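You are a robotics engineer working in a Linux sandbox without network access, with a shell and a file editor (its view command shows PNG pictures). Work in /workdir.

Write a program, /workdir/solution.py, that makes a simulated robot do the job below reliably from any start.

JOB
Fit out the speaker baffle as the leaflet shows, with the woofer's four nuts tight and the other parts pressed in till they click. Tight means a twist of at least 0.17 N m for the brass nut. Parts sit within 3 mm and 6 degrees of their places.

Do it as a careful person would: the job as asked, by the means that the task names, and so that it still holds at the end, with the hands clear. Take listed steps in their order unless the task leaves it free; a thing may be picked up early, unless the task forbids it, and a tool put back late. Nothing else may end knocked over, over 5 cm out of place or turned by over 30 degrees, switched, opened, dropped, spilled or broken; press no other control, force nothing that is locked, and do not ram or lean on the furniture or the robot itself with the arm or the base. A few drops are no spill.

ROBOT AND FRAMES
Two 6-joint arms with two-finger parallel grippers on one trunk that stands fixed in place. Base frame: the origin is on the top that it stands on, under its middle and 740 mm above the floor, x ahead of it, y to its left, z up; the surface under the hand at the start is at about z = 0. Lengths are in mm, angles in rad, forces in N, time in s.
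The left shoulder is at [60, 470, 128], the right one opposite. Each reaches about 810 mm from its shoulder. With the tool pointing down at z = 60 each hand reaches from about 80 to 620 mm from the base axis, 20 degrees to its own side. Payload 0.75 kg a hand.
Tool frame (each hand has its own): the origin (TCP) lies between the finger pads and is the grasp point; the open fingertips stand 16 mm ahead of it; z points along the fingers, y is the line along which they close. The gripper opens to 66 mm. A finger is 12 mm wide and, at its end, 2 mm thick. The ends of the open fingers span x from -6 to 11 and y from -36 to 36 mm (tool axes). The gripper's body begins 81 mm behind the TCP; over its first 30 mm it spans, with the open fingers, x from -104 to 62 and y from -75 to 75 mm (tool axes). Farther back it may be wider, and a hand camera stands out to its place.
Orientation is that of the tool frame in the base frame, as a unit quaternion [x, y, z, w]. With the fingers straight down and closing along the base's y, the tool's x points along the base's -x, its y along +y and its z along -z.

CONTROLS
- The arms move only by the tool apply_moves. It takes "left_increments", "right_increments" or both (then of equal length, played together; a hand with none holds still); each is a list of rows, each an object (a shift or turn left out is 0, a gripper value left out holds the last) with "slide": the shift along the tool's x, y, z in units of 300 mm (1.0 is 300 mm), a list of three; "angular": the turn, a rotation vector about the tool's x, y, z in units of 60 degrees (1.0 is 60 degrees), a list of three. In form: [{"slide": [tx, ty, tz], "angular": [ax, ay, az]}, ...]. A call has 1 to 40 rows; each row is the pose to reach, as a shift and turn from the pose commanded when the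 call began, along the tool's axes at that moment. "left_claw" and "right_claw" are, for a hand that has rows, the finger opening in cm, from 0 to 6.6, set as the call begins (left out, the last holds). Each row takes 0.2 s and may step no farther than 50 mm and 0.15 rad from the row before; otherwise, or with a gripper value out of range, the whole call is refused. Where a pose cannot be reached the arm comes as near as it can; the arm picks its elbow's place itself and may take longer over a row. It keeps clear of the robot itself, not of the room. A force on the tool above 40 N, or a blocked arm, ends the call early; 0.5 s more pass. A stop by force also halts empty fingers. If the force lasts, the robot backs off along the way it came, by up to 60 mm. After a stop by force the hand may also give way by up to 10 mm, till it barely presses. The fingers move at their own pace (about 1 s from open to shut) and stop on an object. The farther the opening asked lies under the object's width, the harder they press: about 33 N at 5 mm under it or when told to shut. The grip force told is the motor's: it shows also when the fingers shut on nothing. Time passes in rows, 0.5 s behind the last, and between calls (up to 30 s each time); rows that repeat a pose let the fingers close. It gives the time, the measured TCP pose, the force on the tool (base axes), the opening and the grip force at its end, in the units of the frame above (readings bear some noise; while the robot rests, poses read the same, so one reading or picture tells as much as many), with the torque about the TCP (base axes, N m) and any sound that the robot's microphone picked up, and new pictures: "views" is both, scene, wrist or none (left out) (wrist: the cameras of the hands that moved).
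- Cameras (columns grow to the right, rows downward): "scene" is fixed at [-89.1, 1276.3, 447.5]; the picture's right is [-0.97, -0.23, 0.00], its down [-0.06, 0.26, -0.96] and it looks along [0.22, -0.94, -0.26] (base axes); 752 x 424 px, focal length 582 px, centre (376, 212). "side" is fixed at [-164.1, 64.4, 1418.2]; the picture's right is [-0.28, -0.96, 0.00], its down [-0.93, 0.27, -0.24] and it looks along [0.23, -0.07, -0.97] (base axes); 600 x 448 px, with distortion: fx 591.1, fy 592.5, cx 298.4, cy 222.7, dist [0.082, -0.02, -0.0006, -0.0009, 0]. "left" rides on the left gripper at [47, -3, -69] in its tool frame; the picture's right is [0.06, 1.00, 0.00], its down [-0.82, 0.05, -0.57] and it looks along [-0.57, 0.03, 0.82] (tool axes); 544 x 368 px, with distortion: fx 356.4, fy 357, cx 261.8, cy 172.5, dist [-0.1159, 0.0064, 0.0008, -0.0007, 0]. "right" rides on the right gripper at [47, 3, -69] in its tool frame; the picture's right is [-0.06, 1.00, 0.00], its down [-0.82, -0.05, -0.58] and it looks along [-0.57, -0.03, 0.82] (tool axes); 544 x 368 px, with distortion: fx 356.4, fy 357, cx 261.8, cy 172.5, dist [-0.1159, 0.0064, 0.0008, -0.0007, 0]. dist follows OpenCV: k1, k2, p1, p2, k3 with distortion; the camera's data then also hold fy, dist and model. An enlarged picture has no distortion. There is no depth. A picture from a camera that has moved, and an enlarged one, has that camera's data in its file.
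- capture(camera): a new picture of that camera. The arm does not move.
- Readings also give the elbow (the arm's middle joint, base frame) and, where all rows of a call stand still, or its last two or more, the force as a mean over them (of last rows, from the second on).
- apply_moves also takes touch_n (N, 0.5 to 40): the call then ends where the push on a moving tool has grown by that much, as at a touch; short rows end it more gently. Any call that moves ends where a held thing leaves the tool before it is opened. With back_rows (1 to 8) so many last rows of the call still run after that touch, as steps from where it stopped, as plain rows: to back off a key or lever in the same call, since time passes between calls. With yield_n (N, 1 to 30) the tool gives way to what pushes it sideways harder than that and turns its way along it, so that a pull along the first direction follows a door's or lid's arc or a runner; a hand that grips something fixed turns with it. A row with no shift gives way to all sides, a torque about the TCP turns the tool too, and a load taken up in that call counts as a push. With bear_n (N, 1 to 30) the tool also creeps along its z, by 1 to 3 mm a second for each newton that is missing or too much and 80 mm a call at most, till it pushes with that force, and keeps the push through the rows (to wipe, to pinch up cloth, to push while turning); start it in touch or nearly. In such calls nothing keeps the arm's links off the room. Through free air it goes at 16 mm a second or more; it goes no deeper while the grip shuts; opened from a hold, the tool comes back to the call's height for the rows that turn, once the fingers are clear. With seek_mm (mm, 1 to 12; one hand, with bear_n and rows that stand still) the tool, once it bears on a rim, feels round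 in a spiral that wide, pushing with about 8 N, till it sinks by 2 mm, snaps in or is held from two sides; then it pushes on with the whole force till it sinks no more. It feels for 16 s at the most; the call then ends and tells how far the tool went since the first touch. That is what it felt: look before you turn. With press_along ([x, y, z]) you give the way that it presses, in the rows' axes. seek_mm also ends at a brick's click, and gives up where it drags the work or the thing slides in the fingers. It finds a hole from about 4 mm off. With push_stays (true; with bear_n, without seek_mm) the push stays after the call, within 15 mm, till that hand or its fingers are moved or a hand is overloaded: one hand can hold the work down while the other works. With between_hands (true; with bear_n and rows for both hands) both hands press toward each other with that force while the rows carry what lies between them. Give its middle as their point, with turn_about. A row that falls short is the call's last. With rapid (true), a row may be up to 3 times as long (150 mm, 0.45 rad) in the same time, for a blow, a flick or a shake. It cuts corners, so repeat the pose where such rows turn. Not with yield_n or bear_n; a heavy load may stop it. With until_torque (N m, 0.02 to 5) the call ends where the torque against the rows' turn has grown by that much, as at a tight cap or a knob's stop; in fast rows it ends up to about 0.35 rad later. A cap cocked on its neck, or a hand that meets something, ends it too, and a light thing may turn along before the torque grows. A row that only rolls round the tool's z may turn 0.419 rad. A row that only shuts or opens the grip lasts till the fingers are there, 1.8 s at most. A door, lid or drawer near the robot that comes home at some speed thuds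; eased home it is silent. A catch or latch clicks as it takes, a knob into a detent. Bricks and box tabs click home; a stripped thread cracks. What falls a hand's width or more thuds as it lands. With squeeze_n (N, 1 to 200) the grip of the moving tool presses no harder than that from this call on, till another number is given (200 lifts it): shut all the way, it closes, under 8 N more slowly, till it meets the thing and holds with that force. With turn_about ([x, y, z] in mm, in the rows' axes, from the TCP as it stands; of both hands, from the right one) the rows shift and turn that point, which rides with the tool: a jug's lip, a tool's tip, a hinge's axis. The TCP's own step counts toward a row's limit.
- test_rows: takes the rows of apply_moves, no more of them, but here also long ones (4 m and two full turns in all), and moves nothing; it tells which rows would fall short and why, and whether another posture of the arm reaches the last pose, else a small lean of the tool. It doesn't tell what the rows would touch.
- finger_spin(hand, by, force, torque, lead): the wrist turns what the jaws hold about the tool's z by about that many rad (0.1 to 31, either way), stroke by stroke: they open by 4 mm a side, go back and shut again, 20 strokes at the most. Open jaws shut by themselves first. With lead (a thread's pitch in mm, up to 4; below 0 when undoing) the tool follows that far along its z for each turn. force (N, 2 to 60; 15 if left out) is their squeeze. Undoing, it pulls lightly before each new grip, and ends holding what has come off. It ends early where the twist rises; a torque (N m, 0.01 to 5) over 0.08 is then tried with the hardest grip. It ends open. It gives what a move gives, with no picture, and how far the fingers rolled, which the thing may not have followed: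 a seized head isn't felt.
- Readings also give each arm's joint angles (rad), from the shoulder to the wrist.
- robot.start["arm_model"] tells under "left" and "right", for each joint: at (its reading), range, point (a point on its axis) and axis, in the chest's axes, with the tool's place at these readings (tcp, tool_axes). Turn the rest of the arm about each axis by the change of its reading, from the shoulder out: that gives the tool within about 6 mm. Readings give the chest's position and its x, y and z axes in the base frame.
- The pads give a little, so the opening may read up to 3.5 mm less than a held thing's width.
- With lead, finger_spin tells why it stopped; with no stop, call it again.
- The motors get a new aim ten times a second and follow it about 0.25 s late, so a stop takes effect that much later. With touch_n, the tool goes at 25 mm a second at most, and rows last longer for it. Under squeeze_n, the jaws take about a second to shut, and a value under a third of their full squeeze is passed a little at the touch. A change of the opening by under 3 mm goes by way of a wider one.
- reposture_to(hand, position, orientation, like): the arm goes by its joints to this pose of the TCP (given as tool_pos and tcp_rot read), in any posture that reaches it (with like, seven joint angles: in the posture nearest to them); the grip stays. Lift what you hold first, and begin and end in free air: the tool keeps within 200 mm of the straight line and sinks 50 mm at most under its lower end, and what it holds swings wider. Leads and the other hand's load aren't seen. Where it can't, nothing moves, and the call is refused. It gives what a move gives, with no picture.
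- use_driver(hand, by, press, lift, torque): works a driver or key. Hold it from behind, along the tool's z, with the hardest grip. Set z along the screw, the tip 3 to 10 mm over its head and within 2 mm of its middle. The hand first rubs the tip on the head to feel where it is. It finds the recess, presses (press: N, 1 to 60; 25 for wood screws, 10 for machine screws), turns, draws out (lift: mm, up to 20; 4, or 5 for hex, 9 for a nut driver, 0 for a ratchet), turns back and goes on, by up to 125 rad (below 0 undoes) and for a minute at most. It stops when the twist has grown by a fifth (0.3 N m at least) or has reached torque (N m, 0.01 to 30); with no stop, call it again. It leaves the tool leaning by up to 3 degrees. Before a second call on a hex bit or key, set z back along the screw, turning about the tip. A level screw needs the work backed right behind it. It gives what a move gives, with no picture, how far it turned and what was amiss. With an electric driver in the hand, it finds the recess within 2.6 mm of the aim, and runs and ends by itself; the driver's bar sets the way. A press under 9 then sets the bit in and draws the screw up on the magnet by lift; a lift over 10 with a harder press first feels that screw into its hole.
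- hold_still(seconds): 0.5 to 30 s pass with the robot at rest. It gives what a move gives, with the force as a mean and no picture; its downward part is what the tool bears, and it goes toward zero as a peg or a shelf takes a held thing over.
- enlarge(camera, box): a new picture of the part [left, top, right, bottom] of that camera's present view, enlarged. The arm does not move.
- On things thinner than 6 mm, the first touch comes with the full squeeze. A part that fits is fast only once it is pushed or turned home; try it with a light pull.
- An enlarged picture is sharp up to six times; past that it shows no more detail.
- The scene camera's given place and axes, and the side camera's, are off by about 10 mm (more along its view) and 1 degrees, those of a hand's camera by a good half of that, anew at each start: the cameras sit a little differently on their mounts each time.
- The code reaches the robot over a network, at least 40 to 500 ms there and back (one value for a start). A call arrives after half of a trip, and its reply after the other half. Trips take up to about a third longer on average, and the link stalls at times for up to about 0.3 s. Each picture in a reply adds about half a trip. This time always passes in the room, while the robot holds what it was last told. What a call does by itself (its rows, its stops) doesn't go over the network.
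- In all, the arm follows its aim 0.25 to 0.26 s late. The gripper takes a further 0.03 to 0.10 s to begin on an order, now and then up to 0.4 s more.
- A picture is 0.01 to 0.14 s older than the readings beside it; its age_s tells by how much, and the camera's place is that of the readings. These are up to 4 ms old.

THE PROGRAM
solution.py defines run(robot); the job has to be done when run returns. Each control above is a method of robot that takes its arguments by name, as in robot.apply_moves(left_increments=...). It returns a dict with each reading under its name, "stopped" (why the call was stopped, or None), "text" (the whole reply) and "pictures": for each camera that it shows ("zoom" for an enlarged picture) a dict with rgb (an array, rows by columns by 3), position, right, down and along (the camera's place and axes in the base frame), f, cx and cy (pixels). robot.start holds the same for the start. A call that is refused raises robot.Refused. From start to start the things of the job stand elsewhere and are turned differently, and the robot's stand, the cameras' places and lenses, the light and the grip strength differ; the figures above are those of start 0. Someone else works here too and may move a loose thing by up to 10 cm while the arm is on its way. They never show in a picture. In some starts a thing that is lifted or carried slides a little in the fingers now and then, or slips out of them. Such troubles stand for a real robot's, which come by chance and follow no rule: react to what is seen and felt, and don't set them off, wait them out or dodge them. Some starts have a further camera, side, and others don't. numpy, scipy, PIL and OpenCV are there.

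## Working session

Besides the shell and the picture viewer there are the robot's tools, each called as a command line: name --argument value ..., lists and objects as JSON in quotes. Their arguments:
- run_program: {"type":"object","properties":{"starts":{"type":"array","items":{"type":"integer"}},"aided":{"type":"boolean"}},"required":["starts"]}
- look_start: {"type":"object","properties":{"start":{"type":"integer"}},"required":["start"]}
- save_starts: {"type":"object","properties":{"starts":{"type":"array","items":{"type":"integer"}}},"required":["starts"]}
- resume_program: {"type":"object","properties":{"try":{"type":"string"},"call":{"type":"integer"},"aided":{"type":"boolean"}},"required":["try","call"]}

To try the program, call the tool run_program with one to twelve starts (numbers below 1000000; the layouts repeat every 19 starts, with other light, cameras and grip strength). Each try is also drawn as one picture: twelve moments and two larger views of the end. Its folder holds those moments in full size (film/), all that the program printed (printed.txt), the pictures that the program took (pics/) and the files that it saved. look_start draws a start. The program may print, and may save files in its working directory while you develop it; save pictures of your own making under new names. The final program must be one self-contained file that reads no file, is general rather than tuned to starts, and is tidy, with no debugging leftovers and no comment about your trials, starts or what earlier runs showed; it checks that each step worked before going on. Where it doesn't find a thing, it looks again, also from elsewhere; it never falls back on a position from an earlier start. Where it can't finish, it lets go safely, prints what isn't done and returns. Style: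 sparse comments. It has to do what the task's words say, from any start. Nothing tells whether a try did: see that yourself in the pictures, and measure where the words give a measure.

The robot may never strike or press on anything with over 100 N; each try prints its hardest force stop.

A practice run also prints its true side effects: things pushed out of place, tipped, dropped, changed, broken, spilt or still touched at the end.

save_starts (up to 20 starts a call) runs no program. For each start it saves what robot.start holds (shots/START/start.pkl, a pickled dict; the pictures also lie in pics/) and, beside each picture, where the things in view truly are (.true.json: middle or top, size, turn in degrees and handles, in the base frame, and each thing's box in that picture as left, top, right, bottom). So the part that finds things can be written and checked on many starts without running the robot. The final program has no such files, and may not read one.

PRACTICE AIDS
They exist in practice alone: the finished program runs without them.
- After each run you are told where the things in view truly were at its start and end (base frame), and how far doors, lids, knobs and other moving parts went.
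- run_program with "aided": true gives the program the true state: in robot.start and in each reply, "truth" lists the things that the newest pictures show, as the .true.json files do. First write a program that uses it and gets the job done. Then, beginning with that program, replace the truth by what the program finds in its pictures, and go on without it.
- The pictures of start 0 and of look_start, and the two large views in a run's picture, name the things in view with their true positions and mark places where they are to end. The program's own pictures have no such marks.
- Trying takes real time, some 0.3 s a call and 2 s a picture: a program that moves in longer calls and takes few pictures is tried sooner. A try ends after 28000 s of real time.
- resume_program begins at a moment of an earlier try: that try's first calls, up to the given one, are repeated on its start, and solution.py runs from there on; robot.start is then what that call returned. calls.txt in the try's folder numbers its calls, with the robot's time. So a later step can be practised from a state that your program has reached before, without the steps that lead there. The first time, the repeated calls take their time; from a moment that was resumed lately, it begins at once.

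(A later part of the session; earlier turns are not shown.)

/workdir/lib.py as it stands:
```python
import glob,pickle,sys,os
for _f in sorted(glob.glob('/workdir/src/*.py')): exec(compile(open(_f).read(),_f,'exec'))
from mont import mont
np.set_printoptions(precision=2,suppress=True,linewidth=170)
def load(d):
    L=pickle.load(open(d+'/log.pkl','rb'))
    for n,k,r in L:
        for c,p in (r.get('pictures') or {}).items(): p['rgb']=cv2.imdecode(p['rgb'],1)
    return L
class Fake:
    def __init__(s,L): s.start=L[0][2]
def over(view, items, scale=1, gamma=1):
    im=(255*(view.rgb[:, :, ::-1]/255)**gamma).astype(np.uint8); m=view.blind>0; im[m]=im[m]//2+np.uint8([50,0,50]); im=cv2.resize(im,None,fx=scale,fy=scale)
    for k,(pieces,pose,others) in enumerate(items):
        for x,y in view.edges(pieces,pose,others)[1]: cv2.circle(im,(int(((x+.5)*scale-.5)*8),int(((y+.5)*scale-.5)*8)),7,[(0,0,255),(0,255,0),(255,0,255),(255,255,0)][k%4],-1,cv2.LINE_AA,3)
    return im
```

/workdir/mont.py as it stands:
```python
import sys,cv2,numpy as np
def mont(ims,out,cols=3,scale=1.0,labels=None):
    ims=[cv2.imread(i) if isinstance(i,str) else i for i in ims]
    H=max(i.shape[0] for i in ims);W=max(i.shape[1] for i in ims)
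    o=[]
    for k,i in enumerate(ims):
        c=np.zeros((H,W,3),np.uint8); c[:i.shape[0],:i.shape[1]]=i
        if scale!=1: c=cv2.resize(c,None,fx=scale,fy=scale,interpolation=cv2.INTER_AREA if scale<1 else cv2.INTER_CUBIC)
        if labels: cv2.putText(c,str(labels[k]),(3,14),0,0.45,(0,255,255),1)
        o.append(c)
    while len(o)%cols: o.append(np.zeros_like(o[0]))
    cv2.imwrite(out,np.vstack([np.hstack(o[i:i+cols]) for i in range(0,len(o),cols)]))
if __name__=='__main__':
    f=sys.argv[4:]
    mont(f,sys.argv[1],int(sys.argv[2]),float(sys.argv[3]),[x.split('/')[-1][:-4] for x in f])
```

```bash
cd /workdir && ls && wc -l src/* exp/* lib.py && cat build.sh && cat src/a_math.py src/b_shape.py src/c_kin.py
```

```text
__pycache__
build.sh
dev.py
exp
lib.py
mont.py
pics
runs
shots
solution.py
src
start0
tmp
tools_m.py
   88 src/a_math.py
   88 src/b_shape.py
   47 src/c_kin.py
  144 src/d_view.py
  110 src/e_kinds.py
  284 src/f_arm.py
  199 src/g_bench.py
  189 src/h_job.py
   69 exp/base.py
   30 exp/dev_tail.py
   18 exp/e1.py
   19 exp/e2.py
   23 exp/e3.py
   45 exp/e4.py
  125 exp/e5.py
   93 exp/e6.py
   16 lib.py
 1587 total
#!/bin/bash
# build.sh [extra files]: solution.py = src/*.py + extras
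cat src/*.py "$@" > solution.py && python3 -m py_compile solution.py && wc -l solution.py
"""Fits out the speaker baffle as its leaflet shows. Lengths are in mm, angles in rad."""
import functools
import itertools
import math
from collections import namedtuple

import cv2
import numpy as np
from scipy import ndimage, optimize
from scipy.spatial.transform import Rotation

DEG = math.pi / 180
EX, EY, UP = np.eye(3)


def vec(*values):
    return np.array(values, float)


def norm(v):
    return float(np.linalg.norm(v))


def unit(v):
    return v / max(norm(v), 1e-9)


def wrap(angle, period=2 * math.pi):
    return (angle + period / 2) % period - period / 2


def angle_between(a, b):
    return math.acos(np.clip(unit(a) @ unit(b), -1, 1))


def spin(rotvec):
    return cv2.Rodrigues(np.asarray(rotvec, float))[0]


def rotvec_of(matrix):
    return Rotation.from_matrix(matrix).as_rotvec()


def swing(a, b):
    """The shortest rotation that takes direction a to direction b."""
    axis = np.cross(a, b)
    if norm(axis) < 1e-9:
        axis = np.cross(a, EX if abs(a[0]) < 0.9 else EY)
    return spin(unit(axis) * angle_between(a, b))


class Pose:
    def __init__(self, R=None, p=(0, 0, 0)):
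        self.R = np.eye(3) if R is None else R
        self.p = np.array(p, float)

    def __matmul__(self, other):
        if isinstance(other, Pose):
            return Pose(self.R @ other.R, self.R @ other.p + self.p)
        return np.asarray(other, float) @ self.R.T + self.p

    def inv(self):
        return Pose(self.R.T, -self.R.T @ self.p)

    def shifted(self, shift):
        return Pose(self.R, self.p + shift)

    def nudged(self, step):
        return Pose(spin(step[3:]) @ self.R, self.p + step[:3])

    def minus(self, other):
        return np.r_[self.p - other.p, rotvec_of(self.R @ other.R.T)]

    @property
    def axis(self):
        return self.R[:, 2]

    @property
    def yaw(self):
        return math.atan2(self.R[1, 0] - self.R[0, 1], self.R[0, 0] + self.R[1, 1])

    @property
    def tilt(self):
        return angle_between(self.axis, UP)


def flat(x, y, z, yaw=0.0):
    return Pose(spin(UP * yaw), (x, y, z))


class Shape:
    """A thing's edges and the solids that hide them, in its own frame (z up, foot at z = 0)."""

    def __init__(self):
        self.points, self.tangents = np.zeros((0, 3)), np.zeros((0, 3))
        self.barrels, self.rods, self.blocks = [], [], []

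    def edge(self, points, tangents):
        self.points = np.vstack([self.points, points])
        self.tangents = np.vstack([self.tangents, np.broadcast_to(tangents, np.shape(points))])
        return self

    def line(self, a, b, pitch=3.0):
        a, b = np.array(a, float), np.array(b, float)
        n = max(2, round(norm(b - a) / pitch))
        return self.edge(a + np.outer((np.arange(n) + 0.5) / n, b - a), unit(b - a))

    def ring(self, r, z, at=(0, 0), pitch=3.0):
        a = np.linspace(0, 2 * math.pi, max(8, round(2 * math.pi * r / pitch)), endpoint=False)
        c, s = np.cos(a), np.sin(a)
        return self.edge(np.c_[at[0] + r * c, at[1] + r * s, z + 0 * a], np.c_[-s, c, 0 * a])

    def frame(self, half, z, at=(0, 0), pitch=3.0):
        corners = [(at[0] + i * half[0], at[1] + j * half[1], z) for i, j in ((1, 1), (-1, 1), (-1, -1), (1, -1))]
        for a, b in zip(corners, corners[1:] + corners[:1]):
            self.line(a, b, pitch)
        return self

    def rod(self, r, z0, z1, at=(0, 0), rims=(0, 1), pitch=3.0):
        self.rods.append((*at, r, z0, z1))
        self.barrels.append((*at, r, z0, z1, pitch))
        for end in rims:
            self.ring(r, (z0, z1)[end], at, pitch)
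        return self

    def block(self, half, z0, z1, at=(0, 0), rims=(0, 1), pitch=3.0):
        self.blocks.append((at[0] - half[0], at[1] - half[1], z0, at[0] + half[0], at[1] + half[1], z1))
        for end in rims:
            self.frame(half, (z0, z1)[end], at, pitch)
        if z1 - z0 > 10:
            for i, j in itertools.product((-1, 1), repeat=2):
                x, y = at[0] + i * half[0], at[1] + j * half[1]
                self.line((x, y, z0 + 1), (x, y, z1 - 1), pitch)
        return self

    def outline(self, eye):
        """Edge points and tangents that an eye at this place sees."""
        points, tangents = [self.points], [self.tangents]
        for x, y, r, z0, z1, pitch in self.barrels:
            d = math.hypot(eye[0] - x, eye[1] - y)
            n = int((z1 - z0) / pitch)
            if n and d > r and math.sqrt(d * d - r * r) > 0.2 * abs(eye[2] - z1):
                z = z0 + (np.arange(n) + 0.5) / n * (z1 - z0)
                for side in (-1, 1):
                    a = math.atan2(eye[1] - y, eye[0] - x) + side * math.acos(r / d)
                    points.append(np.c_[np.full(n, x + r * math.cos(a)), np.full(n, y + r * math.sin(a)), z])
                    tangents.append(np.tile(UP, (n, 1)))
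        points, tangents = np.vstack(points), np.vstack(tangents)
        seen = ~self.hides(points, eye, -0.15)
        return points[seen], tangents[seen]

    def hides(self, points, eye, margin):
        """Which points lie behind the solids, grown by the margin."""
        ray = eye - points
        ray = np.where(np.abs(ray) < 1e-6, 1e-6, ray)
        hidden = np.zeros(len(points), bool)
        if self.rods:
            x, y, r, z0, z1 = np.array(self.rods).T[:, :, None]
            dx, dy = points[:, 0] - x, points[:, 1] - y
            a = ray[:, 0] ** 2 + ray[:, 1] ** 2
            mid = -(dx * ray[:, 0] + dy * ray[:, 1]) / a
            half = np.sqrt(np.maximum(mid ** 2 - (dx ** 2 + dy ** 2 - (r + margin) ** 2) / a, 0))
            s0, s1 = (z0 - margin - points[:, 2]) / ray[:, 2], (z1 + margin - points[:, 2]) / ray[:, 2]
            enter = np.maximum(np.maximum(mid - half, np.minimum(s0, s1)), 0)
            hidden |= (enter < np.minimum(np.minimum(mid + half, np.maximum(s0, s1)), 1)).any(0)
        for box in self.blocks:
            s0, s1 = (np.array(box[:3]) - margin - points) / ray, (np.array(box[3:]) + margin - points) / ray
            hidden |= np.maximum(np.minimum(s0, s1).max(1), 0) < np.minimum(np.maximum(s0, s1).min(1), 1)
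        return hidden

    def distance(self, points):
        """Each point's distance from the solids, negative inside."""
        gaps = [np.c_[np.hypot(points[:, 0] - x, points[:, 1] - y) - r, np.maximum(z0 - points[:, 2], points[:, 2] - z1)]
                for x, y, r, z0, z1 in self.rods]
        gaps += [np.maximum(box[:3] - points, points - box[3:]) for box in self.blocks]
        return np.min([np.linalg.norm(np.maximum(g, 0), axis=1) + np.minimum(g.max(1), 0) for g in gaps], axis=0)


class Linkage:
    """One arm's kinematics: waist, shoulder, elbow, forearm roll, wrist pitch, wrist roll."""

    JOINTS = [0, 1, 3, 4, 5, 6]

    def __init__(self, model, chest):
        points = np.array(model['point']) + chest
        self.shoulder = points[1]
        self.upper = norm(points[3] - points[1])
        self.fore = norm(points[5] - points[3])
        self.hand = norm(np.add(model['tcp'], chest) - points[5])
        self.crank = angle_between(points[3] - points[1], UP) * np.sign(model['at'][1] + 0.2) - model['at'][1]
        mirror = np.sign(model['axis'][0][2])
        self.signs = vec(mirror, 1, 1, mirror, 1, mirror)
        self.limits = np.sort(np.array(model['range'])[self.JOINTS] * self.signs[:, None], axis=1)

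    def links(self, q):
        """Elbow, wrist, the joints' axes and the tool's pose."""
        waist = spin(UP * q[0])
        elbow = self.shoulder + waist @ vec(math.sin(q[1] + self.crank), 0, math.cos(q[1] + self.crank)) * self.upper
        fore = waist @ spin(EY * (q[1] + q[2]))
        wrist = elbow + fore[:, 2] * self.fore
        rolled = fore @ spin(UP * q[3])
        R = rolled @ spin(EY * q[4]) @ spin(UP * q[5])
        axes = np.array([UP, waist[:, 1], waist[:, 1], fore[:, 2], rolled[:, 1], R[:, 2]])
        return elbow, wrist, axes, Pose(R, wrist + R[:, 2] * self.hand)

    def forward(self, q):
        return self.links(q)[3]

    def inverse(self, tool, margin=0.0):
        """Joint angles, elbow up, or None where the pose is out of reach."""
        d = tool.p - tool.axis * self.hand - self.shoulder
        span = norm(d)
        if not abs(self.upper - self.fore) < span < self.upper + self.fore:
            return None
        q = np.zeros(6)
        q[0] = math.atan2(d[1], d[0])
        inner = math.acos((self.upper ** 2 + span ** 2 - self.fore ** 2) / (2 * self.upper * span))
        q[1] = angle_between(d, UP) - inner - self.crank
        q[2] = math.acos((span ** 2 - self.upper ** 2 - self.fore ** 2) / (2 * self.upper * self.fore)) + self.crank
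        M = (spin(UP * q[0]) @ spin(EY * (q[1] + q[2]))).T @ tool.R
        q[3:] = math.atan2(M[1, 2], M[0, 2]), math.acos(np.clip(M[2, 2], -1, 1)), math.atan2(M[2, 1], -M[2, 0])
        inside = (q >= self.limits[:, 0] + margin).all() and (q <= self.limits[:, 1] - margin).all()
        return q if inside else None
```

```bash
cd /workdir && cat src/d_view.py src/e_kinds.py
```

```text
class View:
    """A picture with its lens, its camera's pose and the pixels that the fingers cover."""

    def __init__(self, picture, pose):
        self.rgb, self.pose = picture['rgb'], pose
        self.tone = np.sqrt(self.rgb.astype(np.float32) + 4) * 16
        self.f = vec(picture['f'], picture.get('fy', picture['f']))
        self.centre = vec(picture['cx'], picture['cy']) - 0.5
        self.dist = np.array(picture.get('dist', np.zeros(5)), float)
        self.size = vec(*self.rgb.shape[1::-1])
        self.blind = np.zeros(self.rgb.shape[:2], np.uint8)

    def lens(self, local):
        xy = local[..., :2] / np.maximum(local[..., 2:], 1.0)
        x, y = xy[..., 0], xy[..., 1]
        r2 = np.minimum(x * x + y * y, 2.0)
        k1, k2, p1, p2, _ = self.dist
        gain = 1 + k1 * r2 + k2 * r2 * r2
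        bent = [x * gain + 2 * p1 * x * y + p2 * (r2 + 2 * x * x), y * gain + 2 * p2 * x * y + p1 * (r2 + 2 * y * y)]
        return np.stack(bent, -1) * self.f + self.centre

    def pixels(self, points):
        return self.lens((points - self.pose.p) @ self.pose.R)

    def rays(self, pixels):
        xy = (np.reshape(pixels, (-1, 1, 2)) - self.centre) / self.f
        xy = cv2.undistortPoints(xy, np.eye(3), self.dist)[:, 0]
        return np.c_[xy, np.ones(len(xy))] @ self.pose.R.T

    def ground(self, pixels, z):
        rays = self.rays(pixels)
        return self.pose.p + rays * ((z - self.pose.p[2]) / np.minimum(rays[:, 2:], -0.05))

    def grain(self, point):
        """Millimetres a pixel at that point."""
        return (point - self.pose.p) @ self.pose.axis / self.f[0]

    def cover(self, points):
        hull = cv2.convexHull(np.clip(self.pixels(points), -2e4, 2e4).round().astype(np.int32))
        cv2.fillConvexPoly(self.blind, hull, 1)

    def sees(self, pixels, margin=2):
        inside = ((pixels > margin) & (pixels < self.size - 1 - margin)).all(-1)
        i = np.where(inside[..., None], pixels, 0).round().astype(int)
        return inside & (self.blind[i[..., 1], i[..., 0]] == 0)

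    def sample(self, image, pixels):
        pixels = pixels.astype(np.float32)
        return cv2.remap(image, pixels[..., 0], pixels[..., 1], cv2.INTER_LINEAR, borderMode=cv2.BORDER_REPLICATE)

    def edges(self, pieces, pose, others=()):
        """The visible edge points of rigidly joined pieces, their pixels and their directions there."""
        placed = [(shape, pose @ place) for shape, place in pieces]
        all_points, all_tangents = [], []
        for shape, place in placed:
            points, tangents = shape.outline(place.inv() @ self.pose.p)
            points, tangents = place @ points, tangents @ place.R.T
            seen = self.sees(self.pixels(points))
            for other, at in placed + list(others):
                if other is not shape or at is not place:
                    back = at.inv()
                    seen &= ~other.hides(back @ points, back @ self.pose.p, 0.7)
            all_points.append(points[seen])
            all_tangents.append(tangents[seen])
        points = np.vstack(all_points)
        pixels = self.pixels(points)
        along = self.pixels(points + 0.01 * np.vstack(all_tangents)) - pixels
        return points, pixels, along / (np.linalg.norm(along, axis=1, keepdims=True) + 1e-12)

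    def steps(self, pixels, along, span):
        """Offsets and strengths of the picture's edges across each model edge."""
        across = along[:, ::-1] * (1, -1)
        offsets = np.arange(-span - 2, span + 3)
        line = pixels[:, None] + offsets[:, None] * across[:, None]
        tone = sum(self.sample(self.tone, line + k * along[:, None]) for k in (-1.5, 0, 1.5)) / 3
        step = np.linalg.norm(tone[:, 2:] - tone[:, :-2], axis=2) / 3.46
        a, b, c = step[:, :-2], step[:, 1:-1], step[:, 2:]
        peak = (b >= a) & (b > c) & self.sees(line[:, 2:-2], 1)
        where = offsets[2:-2] + 0.5 * (a - c) / np.minimum(a - 2 * b + c, -1e-6) * peak
        return across, where, peak * b ** 2 / (b ** 2 + 36)

    def fit(self, pieces, pose, spans, trust, others=(), prior=None):
        """Pulls a model's edges onto the picture's; trust is the information matrix of the prior pose."""
        prior = prior or pose
        for span in spans:
            points, pixels, along = self.edges(pieces, pose, others)
            if len(points) < 8:
                return Fit(pose, 0.0, 0, np.zeros((6, 6)))
            across, where, power = self.steps(pixels, along, span)
            pull = np.stack([((self.pixels(points + 0.01 * e) - pixels) * across).sum(1) / 0.01 for e in np.eye(3)], 1)
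            J = np.hstack([pull, np.cross(points - pose.p, pull)])
            step, off = np.zeros(6), pose.minus(prior)
            for sigma in np.geomspace(span / 2, max(span / 6, 0.6), 5):
                miss = where - (J @ step)[:, None]
                near = power * np.exp(-0.5 * (miss / sigma) ** 2)
                total = near.sum(1)
                weight = total / (total + 0.2) / (sigma ** 2 + 1)
                info = J.T @ (J * weight[:, None])
                error = (near * miss).sum(1) / (total + 1e-9)
                step += np.linalg.solve(info + trust, J.T @ (weight * error) - trust @ (off + step))
            pose = pose.nudged(step)
        hits = (power * np.exp(-0.5 * ((where - (J @ step)[:, None]) / (span / 3)) ** 2)).max(1)
        return Fit(pose, hits.mean(), len(points), info)

    def ridges(self, shrink):
        """How well the picture's edges agree with each of eight directions."""
        tone = cv2.resize(self.tone, None, fx=1 / shrink, fy=1 / shrink, interpolation=cv2.INTER_AREA)
        clear = cv2.resize(self.blind, tone.shape[1::-1], interpolation=cv2.INTER_NEAREST) == 0
        gx, gy = cv2.Sobel(tone, -1, 1, 0) / 8, cv2.Sobel(tone, -1, 0, 1) / 8
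        scale = clear / ((gx * gx + gy * gy).sum(2) + 40)
        a, b = (gx * gx - gy * gy).sum(2) * scale, 2 * (gx * gy).sum(2) * scale
        return np.array([cv2.GaussianBlur(a * math.cos(k * math.pi / 4) + b * math.sin(k * math.pi / 4), (0, 0), 0.8)
                         for k in range(8)], np.float32)

    def slide(self, shape, poses, reach, cell=1.0):
        """Shifts each pose across the picture, by up to reach, to where its edges fit best; the best first."""
        shrink = max(1.0, cell / self.grain(poses[0].p))
        w = round(reach / self.grain(poses[0].p) / shrink)
        maps = np.pad(self.ridges(shrink), ((0, 0), (2 * w, 2 * w), (2 * w, 2 * w)))
        windows = np.lib.stride_tricks.sliding_window_view(maps, (2 * w + 1, 2 * w + 1), (1, 2))
        found = []
        for pose in poses:
            points, tangents = shape.outline(pose.inv() @ self.pose.p)
            pixels = self.pixels(pose @ points)
            along = self.pixels(pose @ (points + 0.01 * tangents)) - pixels
            k = np.round(np.arctan2(along[:, 0], -along[:, 1]) / (math.pi / 8)).astype(int) % 8
            i = np.round((pixels + 0.5) / shrink - 0.5).astype(int) + w
            ok = ((i >= 0) & (i < windows.shape[2:0:-1])).all(1)
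            score = windows[k[ok], i[ok, 1], i[ok, 0]].sum(0)
            y, x = np.unravel_index(score.argmax(), score.shape)
            middle = self.pixels(pose.p)
            before, after = self.ground([middle, middle + (vec(x, y) - w) * shrink], pose.p[2])
            found.append((score.max() - 0.15 * ok.sum(), pose.shifted(after - before)))
        return [pose for _, pose in sorted(found, key=lambda f: -f[0])]


Fit = namedtuple('Fit', 'pose share count info')


def trust_of(shift, turn):
    """An information matrix from the spreads of shift (mm) and turn (degrees)."""
    return np.diag(1 / np.r_[np.broadcast_to(shift, 3), np.broadcast_to(turn, 3) * DEG] ** 2)


BOARD_TOP, PANEL, STUD, PLATE = 9.0, 24.0, 16.0, 11.0
CORNERS = list(itertools.product((-53, 53), repeat=2))


class Kind:
    """A part. Grips are (turn, width) of the jaws about its axis; the fingertips go down to the height tips."""

    def __init__(self, name, shape, grips, tips, period=None):
        self.name, self.shape, self.tips, self.period = name, shape, tips, period
        self.grips = grips if isinstance(grips, list) else [(turn, grips) for turn in range(0, 360, 15)]
        self.height = max([rod[4] for rod in shape.rods] + [block[5] for block in shape.blocks])
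        self.radius = np.hypot(*shape.points[:, :2].T).max()
        self.alone = [(shape, Pose())]


def lathe(*rods):
    shape = Shape()
    for rod in rods:
        shape.rod(*rod, pitch=1.5)
    return shape


def baffle_shape():
    shape = Shape().block((160, 95), 0, PANEL)
    for r, at in ((52, (-82, 0)), (17.2, (42, 60)), (21.7, (34, -12))):
        shape.ring(r, PANEL, at, 2)
    for x, y in CORNERS:
        shape.rod(2.5, PANEL, PANEL + STUD, (x - 82, y), (), 1).ring(1.7, PANEL + STUD, (x - 82, y), 0.7)
    return shape


def woofer_shape():
    shape = Shape().block((62, 62), 0, 3, pitch=2).ring(52, 3, pitch=2)
    for at in CORNERS:
        shape.ring(3.3, 3, at, 1.5)
    shape.rod(27.3, 36, 53, pitch=2).rod(24.8, 53, 58, rims=(1,), pitch=2)
    shape.rods += [(0, 0, 46, 3, 10), (0, 0, 38, 10, 20), (0, 0, 29, 20, 35)]
    return shape


def crossover_shape():
    shape = Shape().block((27, 87), 0, PLATE, pitch=2)
    shape.rod(4.9, PLATE, 26, (0, 63.5), (1,), 1.5).rod(3.4, PLATE, 22, (0, 17.9), (1,), 1.5)
    for y, r in ((-19, 11.1), (-48, 8.2)):
        shape.rod(r + 3, PLATE, 18.1, (0, y), (1,), 2).ring(r, 18.1, (0, y), 2)
    return shape.block((23, 8.9), PLATE, 15.8, (0, -75.1), (1,), 2).frame((20.1, 6.2), 15.8, (0, -75.1), 2)


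def coil_shape(r, height, bore):
    shape = lathe((r, 0, 2), (r - 1.2, 2, height - 2), (r, height - 2, height))
    return shape.ring(bore, height, pitch=1).ring(bore, 0, pitch=1)


def capacitor_shape(r, height):
    return lathe((r, 0, 9.2), (r, 9.2, height - 0.8)).ring(r - 2.1, height, pitch=1.5)


def nut_shape():
    shape = Shape().rod(7.6, 0, 5.6, pitch=1).rod(10.85, 6.8, 16.2, rims=(0,), pitch=1).rod(10.33, 16.2, 17, rims=(1,), pitch=1)
    return shape.ring(2.85, 17, pitch=0.7).ring(3.88, 0, pitch=0.7)


def port_shape():
    return lathe((17, 0, 13.7), (20, 13.7, 16.7), (17, 16.7, 66)).ring(14.5, 66, pitch=1.5).ring(14.5, 0, pitch=1.5)


BOARD = Kind('board', Shape().block((380, 125), 0, BOARD_TOP, pitch=6), [], 0, math.pi)
BAFFLE = Kind('baffle', baffle_shape(), [], 0, 2 * math.pi)
WOOFER = Kind('woofer', woofer_shape(), 54.6, 37, math.pi / 2)
NUT = Kind('brass nut', nut_shape(), 21.6, 4)
PORT = Kind('port tube', port_shape(), 34, 22)
TWEETER = Kind('tweeter', lathe((21.5, 0, 9.9), (26, 9.9, 12.8), (18.3, 12.8, 27.8), (16.9, 27.8, 31)), 36.6, 16)
CROSSOVER = Kind('crossover board', crossover_shape(), [(90, 54), (270, 54)], 3, 2 * math.pi)
LARGE_COIL = Kind('large coil', coil_shape(21, 22, 5.1), 42, 4)
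SMALL_COIL = Kind('small coil', coil_shape(15, 18, 3.65), 30, 4)
RESISTOR = Kind('resistor', Shape().block((20, 6), 0, 15, pitch=1.5), [(0, 12), (180, 12), (90, 40), (270, 40)], 7, math.pi)
SMALL_CAPACITOR = Kind('small capacitor', capacitor_shape(8, 26), 16, 10)
LARGE_CAPACITOR = Kind('large capacitor', capacitor_shape(11, 34), 22, 11)

# What carries a part, its place on that, and how far above the place it meets its hole, post or stud.
Slot = namedtuple('Slot', 'kind carrier place travel')
LEAFLET = [
    Slot(WOOFER, BAFFLE, flat(-82, 0, PANEL), STUD),
    *[Slot(NUT, BAFFLE, flat(x - 82, y, PANEL + 7), STUD - 7) for x, y in CORNERS],
    Slot(PORT, BAFFLE, flat(42, 60, PANEL - 13.7), 13.7),
    Slot(TWEETER, BAFFLE, flat(34, -12, PANEL - 9.9), 9.9),
    Slot(CROSSOVER, BAFFLE, flat(120, 0, PANEL), 9),
    Slot(LARGE_COIL, CROSSOVER, flat(0, 63.5, PLATE), 15),
    Slot(SMALL_COIL, CROSSOVER, flat(0, 17.9, PLATE), 11),
    Slot(RESISTOR, CROSSOVER, flat(0, -75.1, PLATE), 4.8),
    Slot(SMALL_CAPACITOR, CROSSOVER, flat(0, -48, PLATE), 7.1),
    Slot(LARGE_CAPACITOR, CROSSOVER, flat(0, -19, PLATE), 7.1),
]


class Thing:
    """A part on the bench; seat is its pose on the baffle once it is fitted."""

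    def __init__(self, kind, pose):
        self.kind, self.pose, self.seat = kind, pose, None

    @property
    def middle(self):
        return self.pose @ (UP * self.kind.height / 2)

    def bounds(self, margin):
        points = self.pose @ self.kind.shape.points
        return np.array(list(itertools.product(*zip(points.min(0) - margin, points.max(0) + margin))))
```

```bash
cd /workdir && cat src/f_arm.py
```

```text
TIP, OPEN = 15.7, 66.0
DOWN = np.diag([-1.0, 1.0, -1.0])
HOUSING = [(x, y, z) for x, z in ((-106, -95), (-118, -118), (-85, -105), (-60, -112), (-85, -140)) for y in (-24, 0, 24)]
BODY = np.array(HOUSING + [(x, y, z) for x, z in ((50, -72), (62, -85), (50, -98)) for y in (-12, 12)]
                + [(x, y, z) for x in (-35, 0, 28) for y in (-75, -40, 0, 40, 75) for z in (-81, -105)], float)


class Setback(Exception):
    """A step went wrong and is to be tried anew."""


def aim(yaw, lean=0.0):
    """A tool orientation: a lean above zero lifts the camera's side."""
    return spin(UP * yaw) @ DOWN @ spin(EY * lean)


def finger_points(opening, side, depths, margin=0.0):
    return np.array([(x, side * y, TIP + margin - d) for d in depths
                     for x in (-1 - 0.37 * d - margin, 3, 8.8 + 0.2 * d + margin)
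                     for y in (opening / 2 + 0.06 * d - margin, opening / 2 + 1.9 + 0.44 * d + margin)])


@functools.cache
def gripper_points(opening):
    depths = (0, 4, 9, 15, 22, 30, 40, 52, 65)
    return np.vstack([finger_points(opening, -1, depths), finger_points(opening, 1, depths), BODY])


def finger_shape(opening):
    shape = Shape()
    for side in (-1, 1):
        y = opening / 2 - 0.1
        near, far, outer = vec(8.8, y, TIP), vec(-1, y, TIP), vec(8.8, y + 1.9, TIP)
        for a, b in ((near, far), (far, far + vec(-13, 3.5, -35)), (outer, outer + vec(4.4, 9.7, -22))):
            shape.line((a + (b - a) * 0.1) * (1, side, 1), (a + (b - a) * 0.9) * (1, side, 1), 1.2)
    return shape


class Arm:
    """Moves one arm by its true, calibrated tool pose."""

    SLACK = vec(3.2, 14, 8, 2.2, 4.5, 3.2) * 1e-3
    # Errors: base shift (3), joint offsets (6), sag of elbow and wrist, camera shift (3) and turn (3).
    TYPICAL = np.r_[np.zeros(9), 0.1 * DEG, 0.15 * DEG, np.zeros(6)]
    SPREAD = np.r_[1, 1, 1.5, vec(1, 0.5, 0.6, 2, 2, 2.5, 0.08, 0.25) * DEG, 5, 5, 6, np.full(3, 0.4 * DEG)]

    def __init__(self, robot, side):
        self.robot, self.side = robot, side
        self.linkage = Linkage(robot.start['arm_model'][side], vec(*robot.start['chest position']))
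        self.errors, self.prior, self.trust = self.TYPICAL.copy(), self.TYPICAL.copy(), np.diag(self.SPREAD ** -2)
        self.lag, self.load, self.held, self.claw = np.zeros(6), None, None, OPEN
        self.read(robot.start)
        self.lens = picture = robot.start['pictures'][side]
        axes = Rotation.from_matrix(np.column_stack([picture['right'], picture['down'], picture['along']]))
        self.mount = self.linkage.forward(self.q).inv() @ Pose(axes.as_matrix(), picture['position'])

    def read(self, reply):
        self.q = np.array(reply[self.side + '_joint angles'])[Linkage.JOINTS] * self.linkage.signs
        finer = self.linkage.inverse(Pose(self.linkage.forward(self.q).R, reply[self.side + '_tool_pos']))
        if finer is not None and np.abs(finer - self.q).max() < 0.01:
            self.q = finer
        self.force = np.array(reply[self.side + '_contact_force'])
        self.opening = reply[self.side + '_grip_width']

    def bend(self, q, errors):
        elbow, wrist, axes, tool = self.linkage.links(q)
        hand = (wrist + tool.p) / 2
        moments = [np.cross(0.4 * (wrist - elbow) + hand - elbow, -UP), np.cross(hand - wrist, -UP)]
        torques = 9.81e-3 * vec(0, 0, moments[0] @ axes[2], moments[1] @ axes[3], moments[1] @ axes[4], 0)
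        return errors[3:9] + torques * errors[[9, 9, 9, 10, 10, 10]]

    def tool_at(self, q, errors=None):
        errors = self.errors if errors is None else errors
        return self.linkage.forward(q + self.bend(q, errors)).shifted(errors[:3])

    def camera_at(self, q, errors=None):
        errors = self.errors if errors is None else errors
        return self.tool_at(q, errors) @ self.mount.nudged(errors[11:])

    @property
    def tool(self):
        return self.tool_at(self.q)

    @property
    def eye(self):
        return self.mount.nudged(self.errors[11:])

    def solve(self, tool, margin=0.0):
        q = self.linkage.inverse(tool.shifted(-self.errors[:3]), margin)
        return None if q is None else q - self.bend(q, self.errors)

    def reaches(self, tool):
        """Whether the arm gets there with some play left, and clear of itself."""
        tool = tool.shifted(-self.errors[:3])
        q = self.linkage.inverse(tool, 0.1)
        if q is None or q[4] < 0.25 or q[2] - self.linkage.crank < 0.25 or abs(q[3]) > 1.5:
            return False
        elbow, wrist, _, _ = self.linkage.links(q)
        points = tool @ BODY
        for a, b in ((self.linkage.shoulder, elbow), (elbow, wrist)):
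            nearest = a + np.outer(np.clip((points - a) @ (b - a) / norm(b - a) ** 2, 0, 1), b - a)
            if np.linalg.norm(points - nearest, axis=1).min() < 55:
                return False
        return True

    def call(self, control, **args):
        reply = getattr(self.robot, control)(**args)
        self.read(reply)
        return reply

    def rows(self, rows, claw=None, **args):
        args[self.side + '_increments'] = [{'slide': (row.p / 300).tolist(), 'angular': (rotvec_of(row.R) / (60 * DEG)).tolist()}
                                           for row in rows]
        if claw is not None:
            self.claw = min(claw, OPEN)
            args[self.side + '_claw'] = self.claw / 10
        return self.call('apply_moves', **args)

    def play(self, path, rest=0, touching=False, **args):
        """Runs through joint readings, leading each joint by its dead band."""
        start, q, lag = self.q, self.q, self.lag
        back, rows = self.linkage.forward(q + lag).inv(), []
        for goal in path:
            moves = np.abs(goal - q) > 0.0008
            lag, q = np.where(moves, np.sign(goal - q) * self.SLACK, lag), np.where(moves, goal, q)
            rows.append(back @ self.linkage.forward(q + lag))
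        reply = self.rows(rows + rows[-1:] * rest, **args)
        self.lag = q + lag - self.q
        if reply['stopped']:
            self.lag = np.zeros(6)
        elif not touching:
            self.lag = np.where(np.abs(self.q - start) > 0.0025, lag, np.clip(self.lag, -self.SLACK, self.SLACK))
        return reply

    def joints(self, tool):
        q = self.solve(tool)
        if q is None:
            raise Setback('the %s hand cannot reach there' % self.side)
        return q

    def route(self, start, goal, stride):
        """Joint readings along a straight line."""
        step = goal.minus(start)
        n = math.ceil(max(norm(step[:3]) / stride, norm(step[3:]) / 0.1, 1))
        return [self.joints(start.nudged(step * i / n)) for i in range(1, n + 1)]

    def follow(self, path, rest=1, **args):
        steps = []
        for a, b in zip([self.q] + path, path):
            step = self.linkage.forward(b).minus(self.linkage.forward(a))
            n = math.ceil(max(norm(step[:3]) / 40, norm(step[3:]) / 0.125, 1))
            steps += [a + (b - a) * i / n for i in range(1, n + 1)]
        for i in range(0, len(steps), 36):
            reply = self.play(steps[i:i + 36], rest if i + 36 >= len(steps) else 0, **args)
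            if reply['stopped']:
                raise Setback('the %s hand was stopped: %s' % (self.side, reply['stopped']))

    def line(self, goal, stride=20, **args):
        self.follow(self.route(self.tool, goal, stride), **args)

    def settle(self, goal, within=1.2):
        for _ in range(4):
            miss = goal.minus(self.tool)
            if norm(miss[:3] * (1, 1, 0.5)) < within and norm(miss[3:]) < 0.012:
                return
            self.line(goal, 8)

    def lowest(self, tool):
        points = gripper_points(OPEN)
        if self.load:
            points = np.vstack([points, self.held @ self.load.kind.shape.points[::3]])
        return (tool @ points)[:, 2].min()

    def raised(self, tool, level):
        """The pose lifted to clear that level, and drawn in as far as the reach asks."""
        tool = tool.shifted(UP * max(0, level - self.lowest(tool)))
        inward = unit((self.linkage.shoulder - tool.p) * (1, 1, 0))
        for pull in range(0, 120, 5):
            q = self.solve(tool.shifted(inward * pull))
            if q is not None and q[2] - self.linkage.crank > 0.15:
                return tool.shifted(inward * pull)
        return tool

    def travel(self, goal, level, **args):
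        """Rises, crosses at that level and comes down."""
        start = self.tool
        if norm(goal.minus(start)[:2]) < 25 and norm(goal.minus(start)[3:]) < 0.2:
            return self.line(goal, **args)
        a, b = self.raised(start, level), self.raised(goal, level)
        path = self.route(start, a, 25) if a.p[2] > start.p[2] + 1 else []
        qa, qb = self.joints(a), self.joints(b)
        way = [self.tool_at(qa + (qb - qa) * s) for s in np.linspace(0, 1, 11)]
        n = math.ceil(10 * max(max(norm(v.p - u.p) / 38, norm(v.minus(u)[3:]) / 0.12) for u, v in zip(way, way[1:])))
        for s in np.arange(1, n + 1) / n:
            q = qa + (qb - qa) * s
            higher = self.solve(self.raised(self.tool_at(q), level))
            path.append(q if higher is None else higher)
        self.follow(path + (self.route(b, goal, 22) if b.p[2] > goal.p[2] + 1 else []), **args)

    def roll(self, by, stride, claw=None, wait=0, **args):
        """Turns the last joint alone."""
        n = math.ceil(abs(by) / stride)
        return self.rows([Pose()] * wait + [Pose(spin(UP * by * i / n)) for i in range(1, n + 1)], claw, **args)

    def press(self, force, seconds):
        reply = self.rows([Pose()] * round(seconds * 5), bear_n=force, press_along=(-UP @ self.linkage.forward(self.q).R).tolist())
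        self.lag = np.zeros(6)
        return reply

    def grip(self, opening):
        return self.rows([Pose()], opening)

    def view(self, picture, q=None):
        q = self.q if q is None else q
        view = View(picture, self.camera_at(q))
        for side in (-1, 1):
            view.cover(self.tool_at(q) @ finger_points(self.opening, side, np.arange(0, 65, 8), 0.8))
        trace(self, view, q)
        return view

    def look(self, points=None):
        """A new picture, enlarged to the given points."""
        if points is not None:
            whole = View(self.lens, self.camera_at(self.q))
            pixels = np.clip(whole.pixels(points), 0, whole.size)
            size = whole.size * np.clip((np.ptp(pixels, axis=0) / whole.size).max(), 0.2, 1)
            if size[0] < 0.7 * whole.size[0]:
                corner = np.clip((pixels.min(0) + pixels.max(0) - size) / 2, 0, whole.size - size)
                reply = self.robot.enlarge(camera=self.side, box=np.r_[corner, corner + size].round().astype(int).tolist())
                return self.view(reply['pictures']['zoom'])
        return self.view(self.robot.capture(camera=self.side)['pictures'][self.side])

    def viewpoint(self, point, R, distance, rise=6 * DEG):
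        """The tool pose from which the camera sees the point a little above the fingers."""
        return Pose(R, point - R @ (self.eye @ (vec(0, -math.sin(rise), math.cos(rise)) * distance)))

    def find_fingers(self, pictures):
        """Tells from the open fingers' outline how the camera sits."""
        view = View(dict(self.lens, rgb=np.mean([p['rgb'] for p in pictures], axis=0)), self.mount)
        shape = finger_shape(OPEN)
        shade = cv2.GaussianBlur(np.log(view.rgb.max(2).astype(np.float32) + 8), (0, 0), 2)
        shifts = np.array(list(itertools.product(np.arange(-15, 16, 1.5), np.arange(-12, 13, 1.5), np.arange(-18, 19, 2))))
        pixels = view.pixels(shape.points)
        across = (view.pixels(shape.points + shape.tangents) - pixels)[:, ::-1] * (1, -1)
        middles = view.pixels(vec(3, 36, TIP - 10) * np.c_[np.ones(len(pixels)), np.sign(shape.points[:, 1]), np.ones(len(pixels))])
        across *= 4 * np.sign(((pixels - middles) * across).sum(1, keepdims=True)) / np.linalg.norm(across, axis=1, keepdims=True)
        pixels = view.pixels(shape.points + shifts[:, None])
        contrast = np.clip(view.sample(shade, pixels + across) - view.sample(shade, pixels - across), -1, 0.7).mean(1)
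        trust = trust_of(self.SPREAD[11:14], self.SPREAD[14:] / DEG)
        fit = view.fit([(shape, Pose())], Pose(p=shifts[contrast.argmax()]), (8, 5, 3, 3), trust, prior=Pose())
        lever = np.eye(6)
        lever[:3, 3:] = np.cross(self.mount.p, np.eye(3)).T
        self.prior[11:] = self.errors[11:] = (fit.pose.inv() @ self.mount).minus(self.mount)
        self.trust[11:, 11:] = trust + lever.T @ np.linalg.inv(np.linalg.inv(fit.info + trust) + np.linalg.inv(trust_of(0.4, 0.3))) @ lever


Sight = namedtuple('Sight', 'arm q seen weight')


def sight_of(arm, q, view, fit):
    """A measure of the baffle's pose relative to the camera, for the calibration."""
    spread = np.linalg.inv(fit.info + trust_of(50, 20)) * 2 + np.linalg.inv(trust_of(0.5, 0.1))
    return Sight(arm, q, view.pose.inv() @ fit.pose, np.linalg.cholesky(np.linalg.inv(spread)).T)


def calibrate(arms, sights, guess):
    """Finds the arms' errors from sights of the resting baffle, and its pose."""
    roots = [np.linalg.cholesky(arm.trust).T for arm in arms]

    def misfit(x):
        errors = dict(zip(arms, x[3:].reshape(len(arms), -1)))
        place = flat(x[0], x[1], BOARD_TOP, x[2])
        return np.concatenate([root @ (errors[arm] - arm.prior) for arm, root in zip(arms, roots)]
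                              + [s.weight @ (s.arm.camera_at(s.q, errors[s.arm]) @ s.seen).minus(place) for s in sights])

    x = np.concatenate([guess.p[:2], [guess.yaw]] + [arm.errors for arm in arms])
    scale = np.concatenate([[5, 5, 0.02]] + [Arm.SPREAD] * len(arms))
    for loss in ('linear', 'soft_l1'):
        x = optimize.least_squares(misfit, x, x_scale=scale, loss=loss, f_scale=2, max_nfev=12).x
    for arm, errors in zip(arms, x[3:].reshape(len(arms), -1)):
        arm.errors = errors
    return flat(x[0], x[1], BOARD_TOP, x[2])
```

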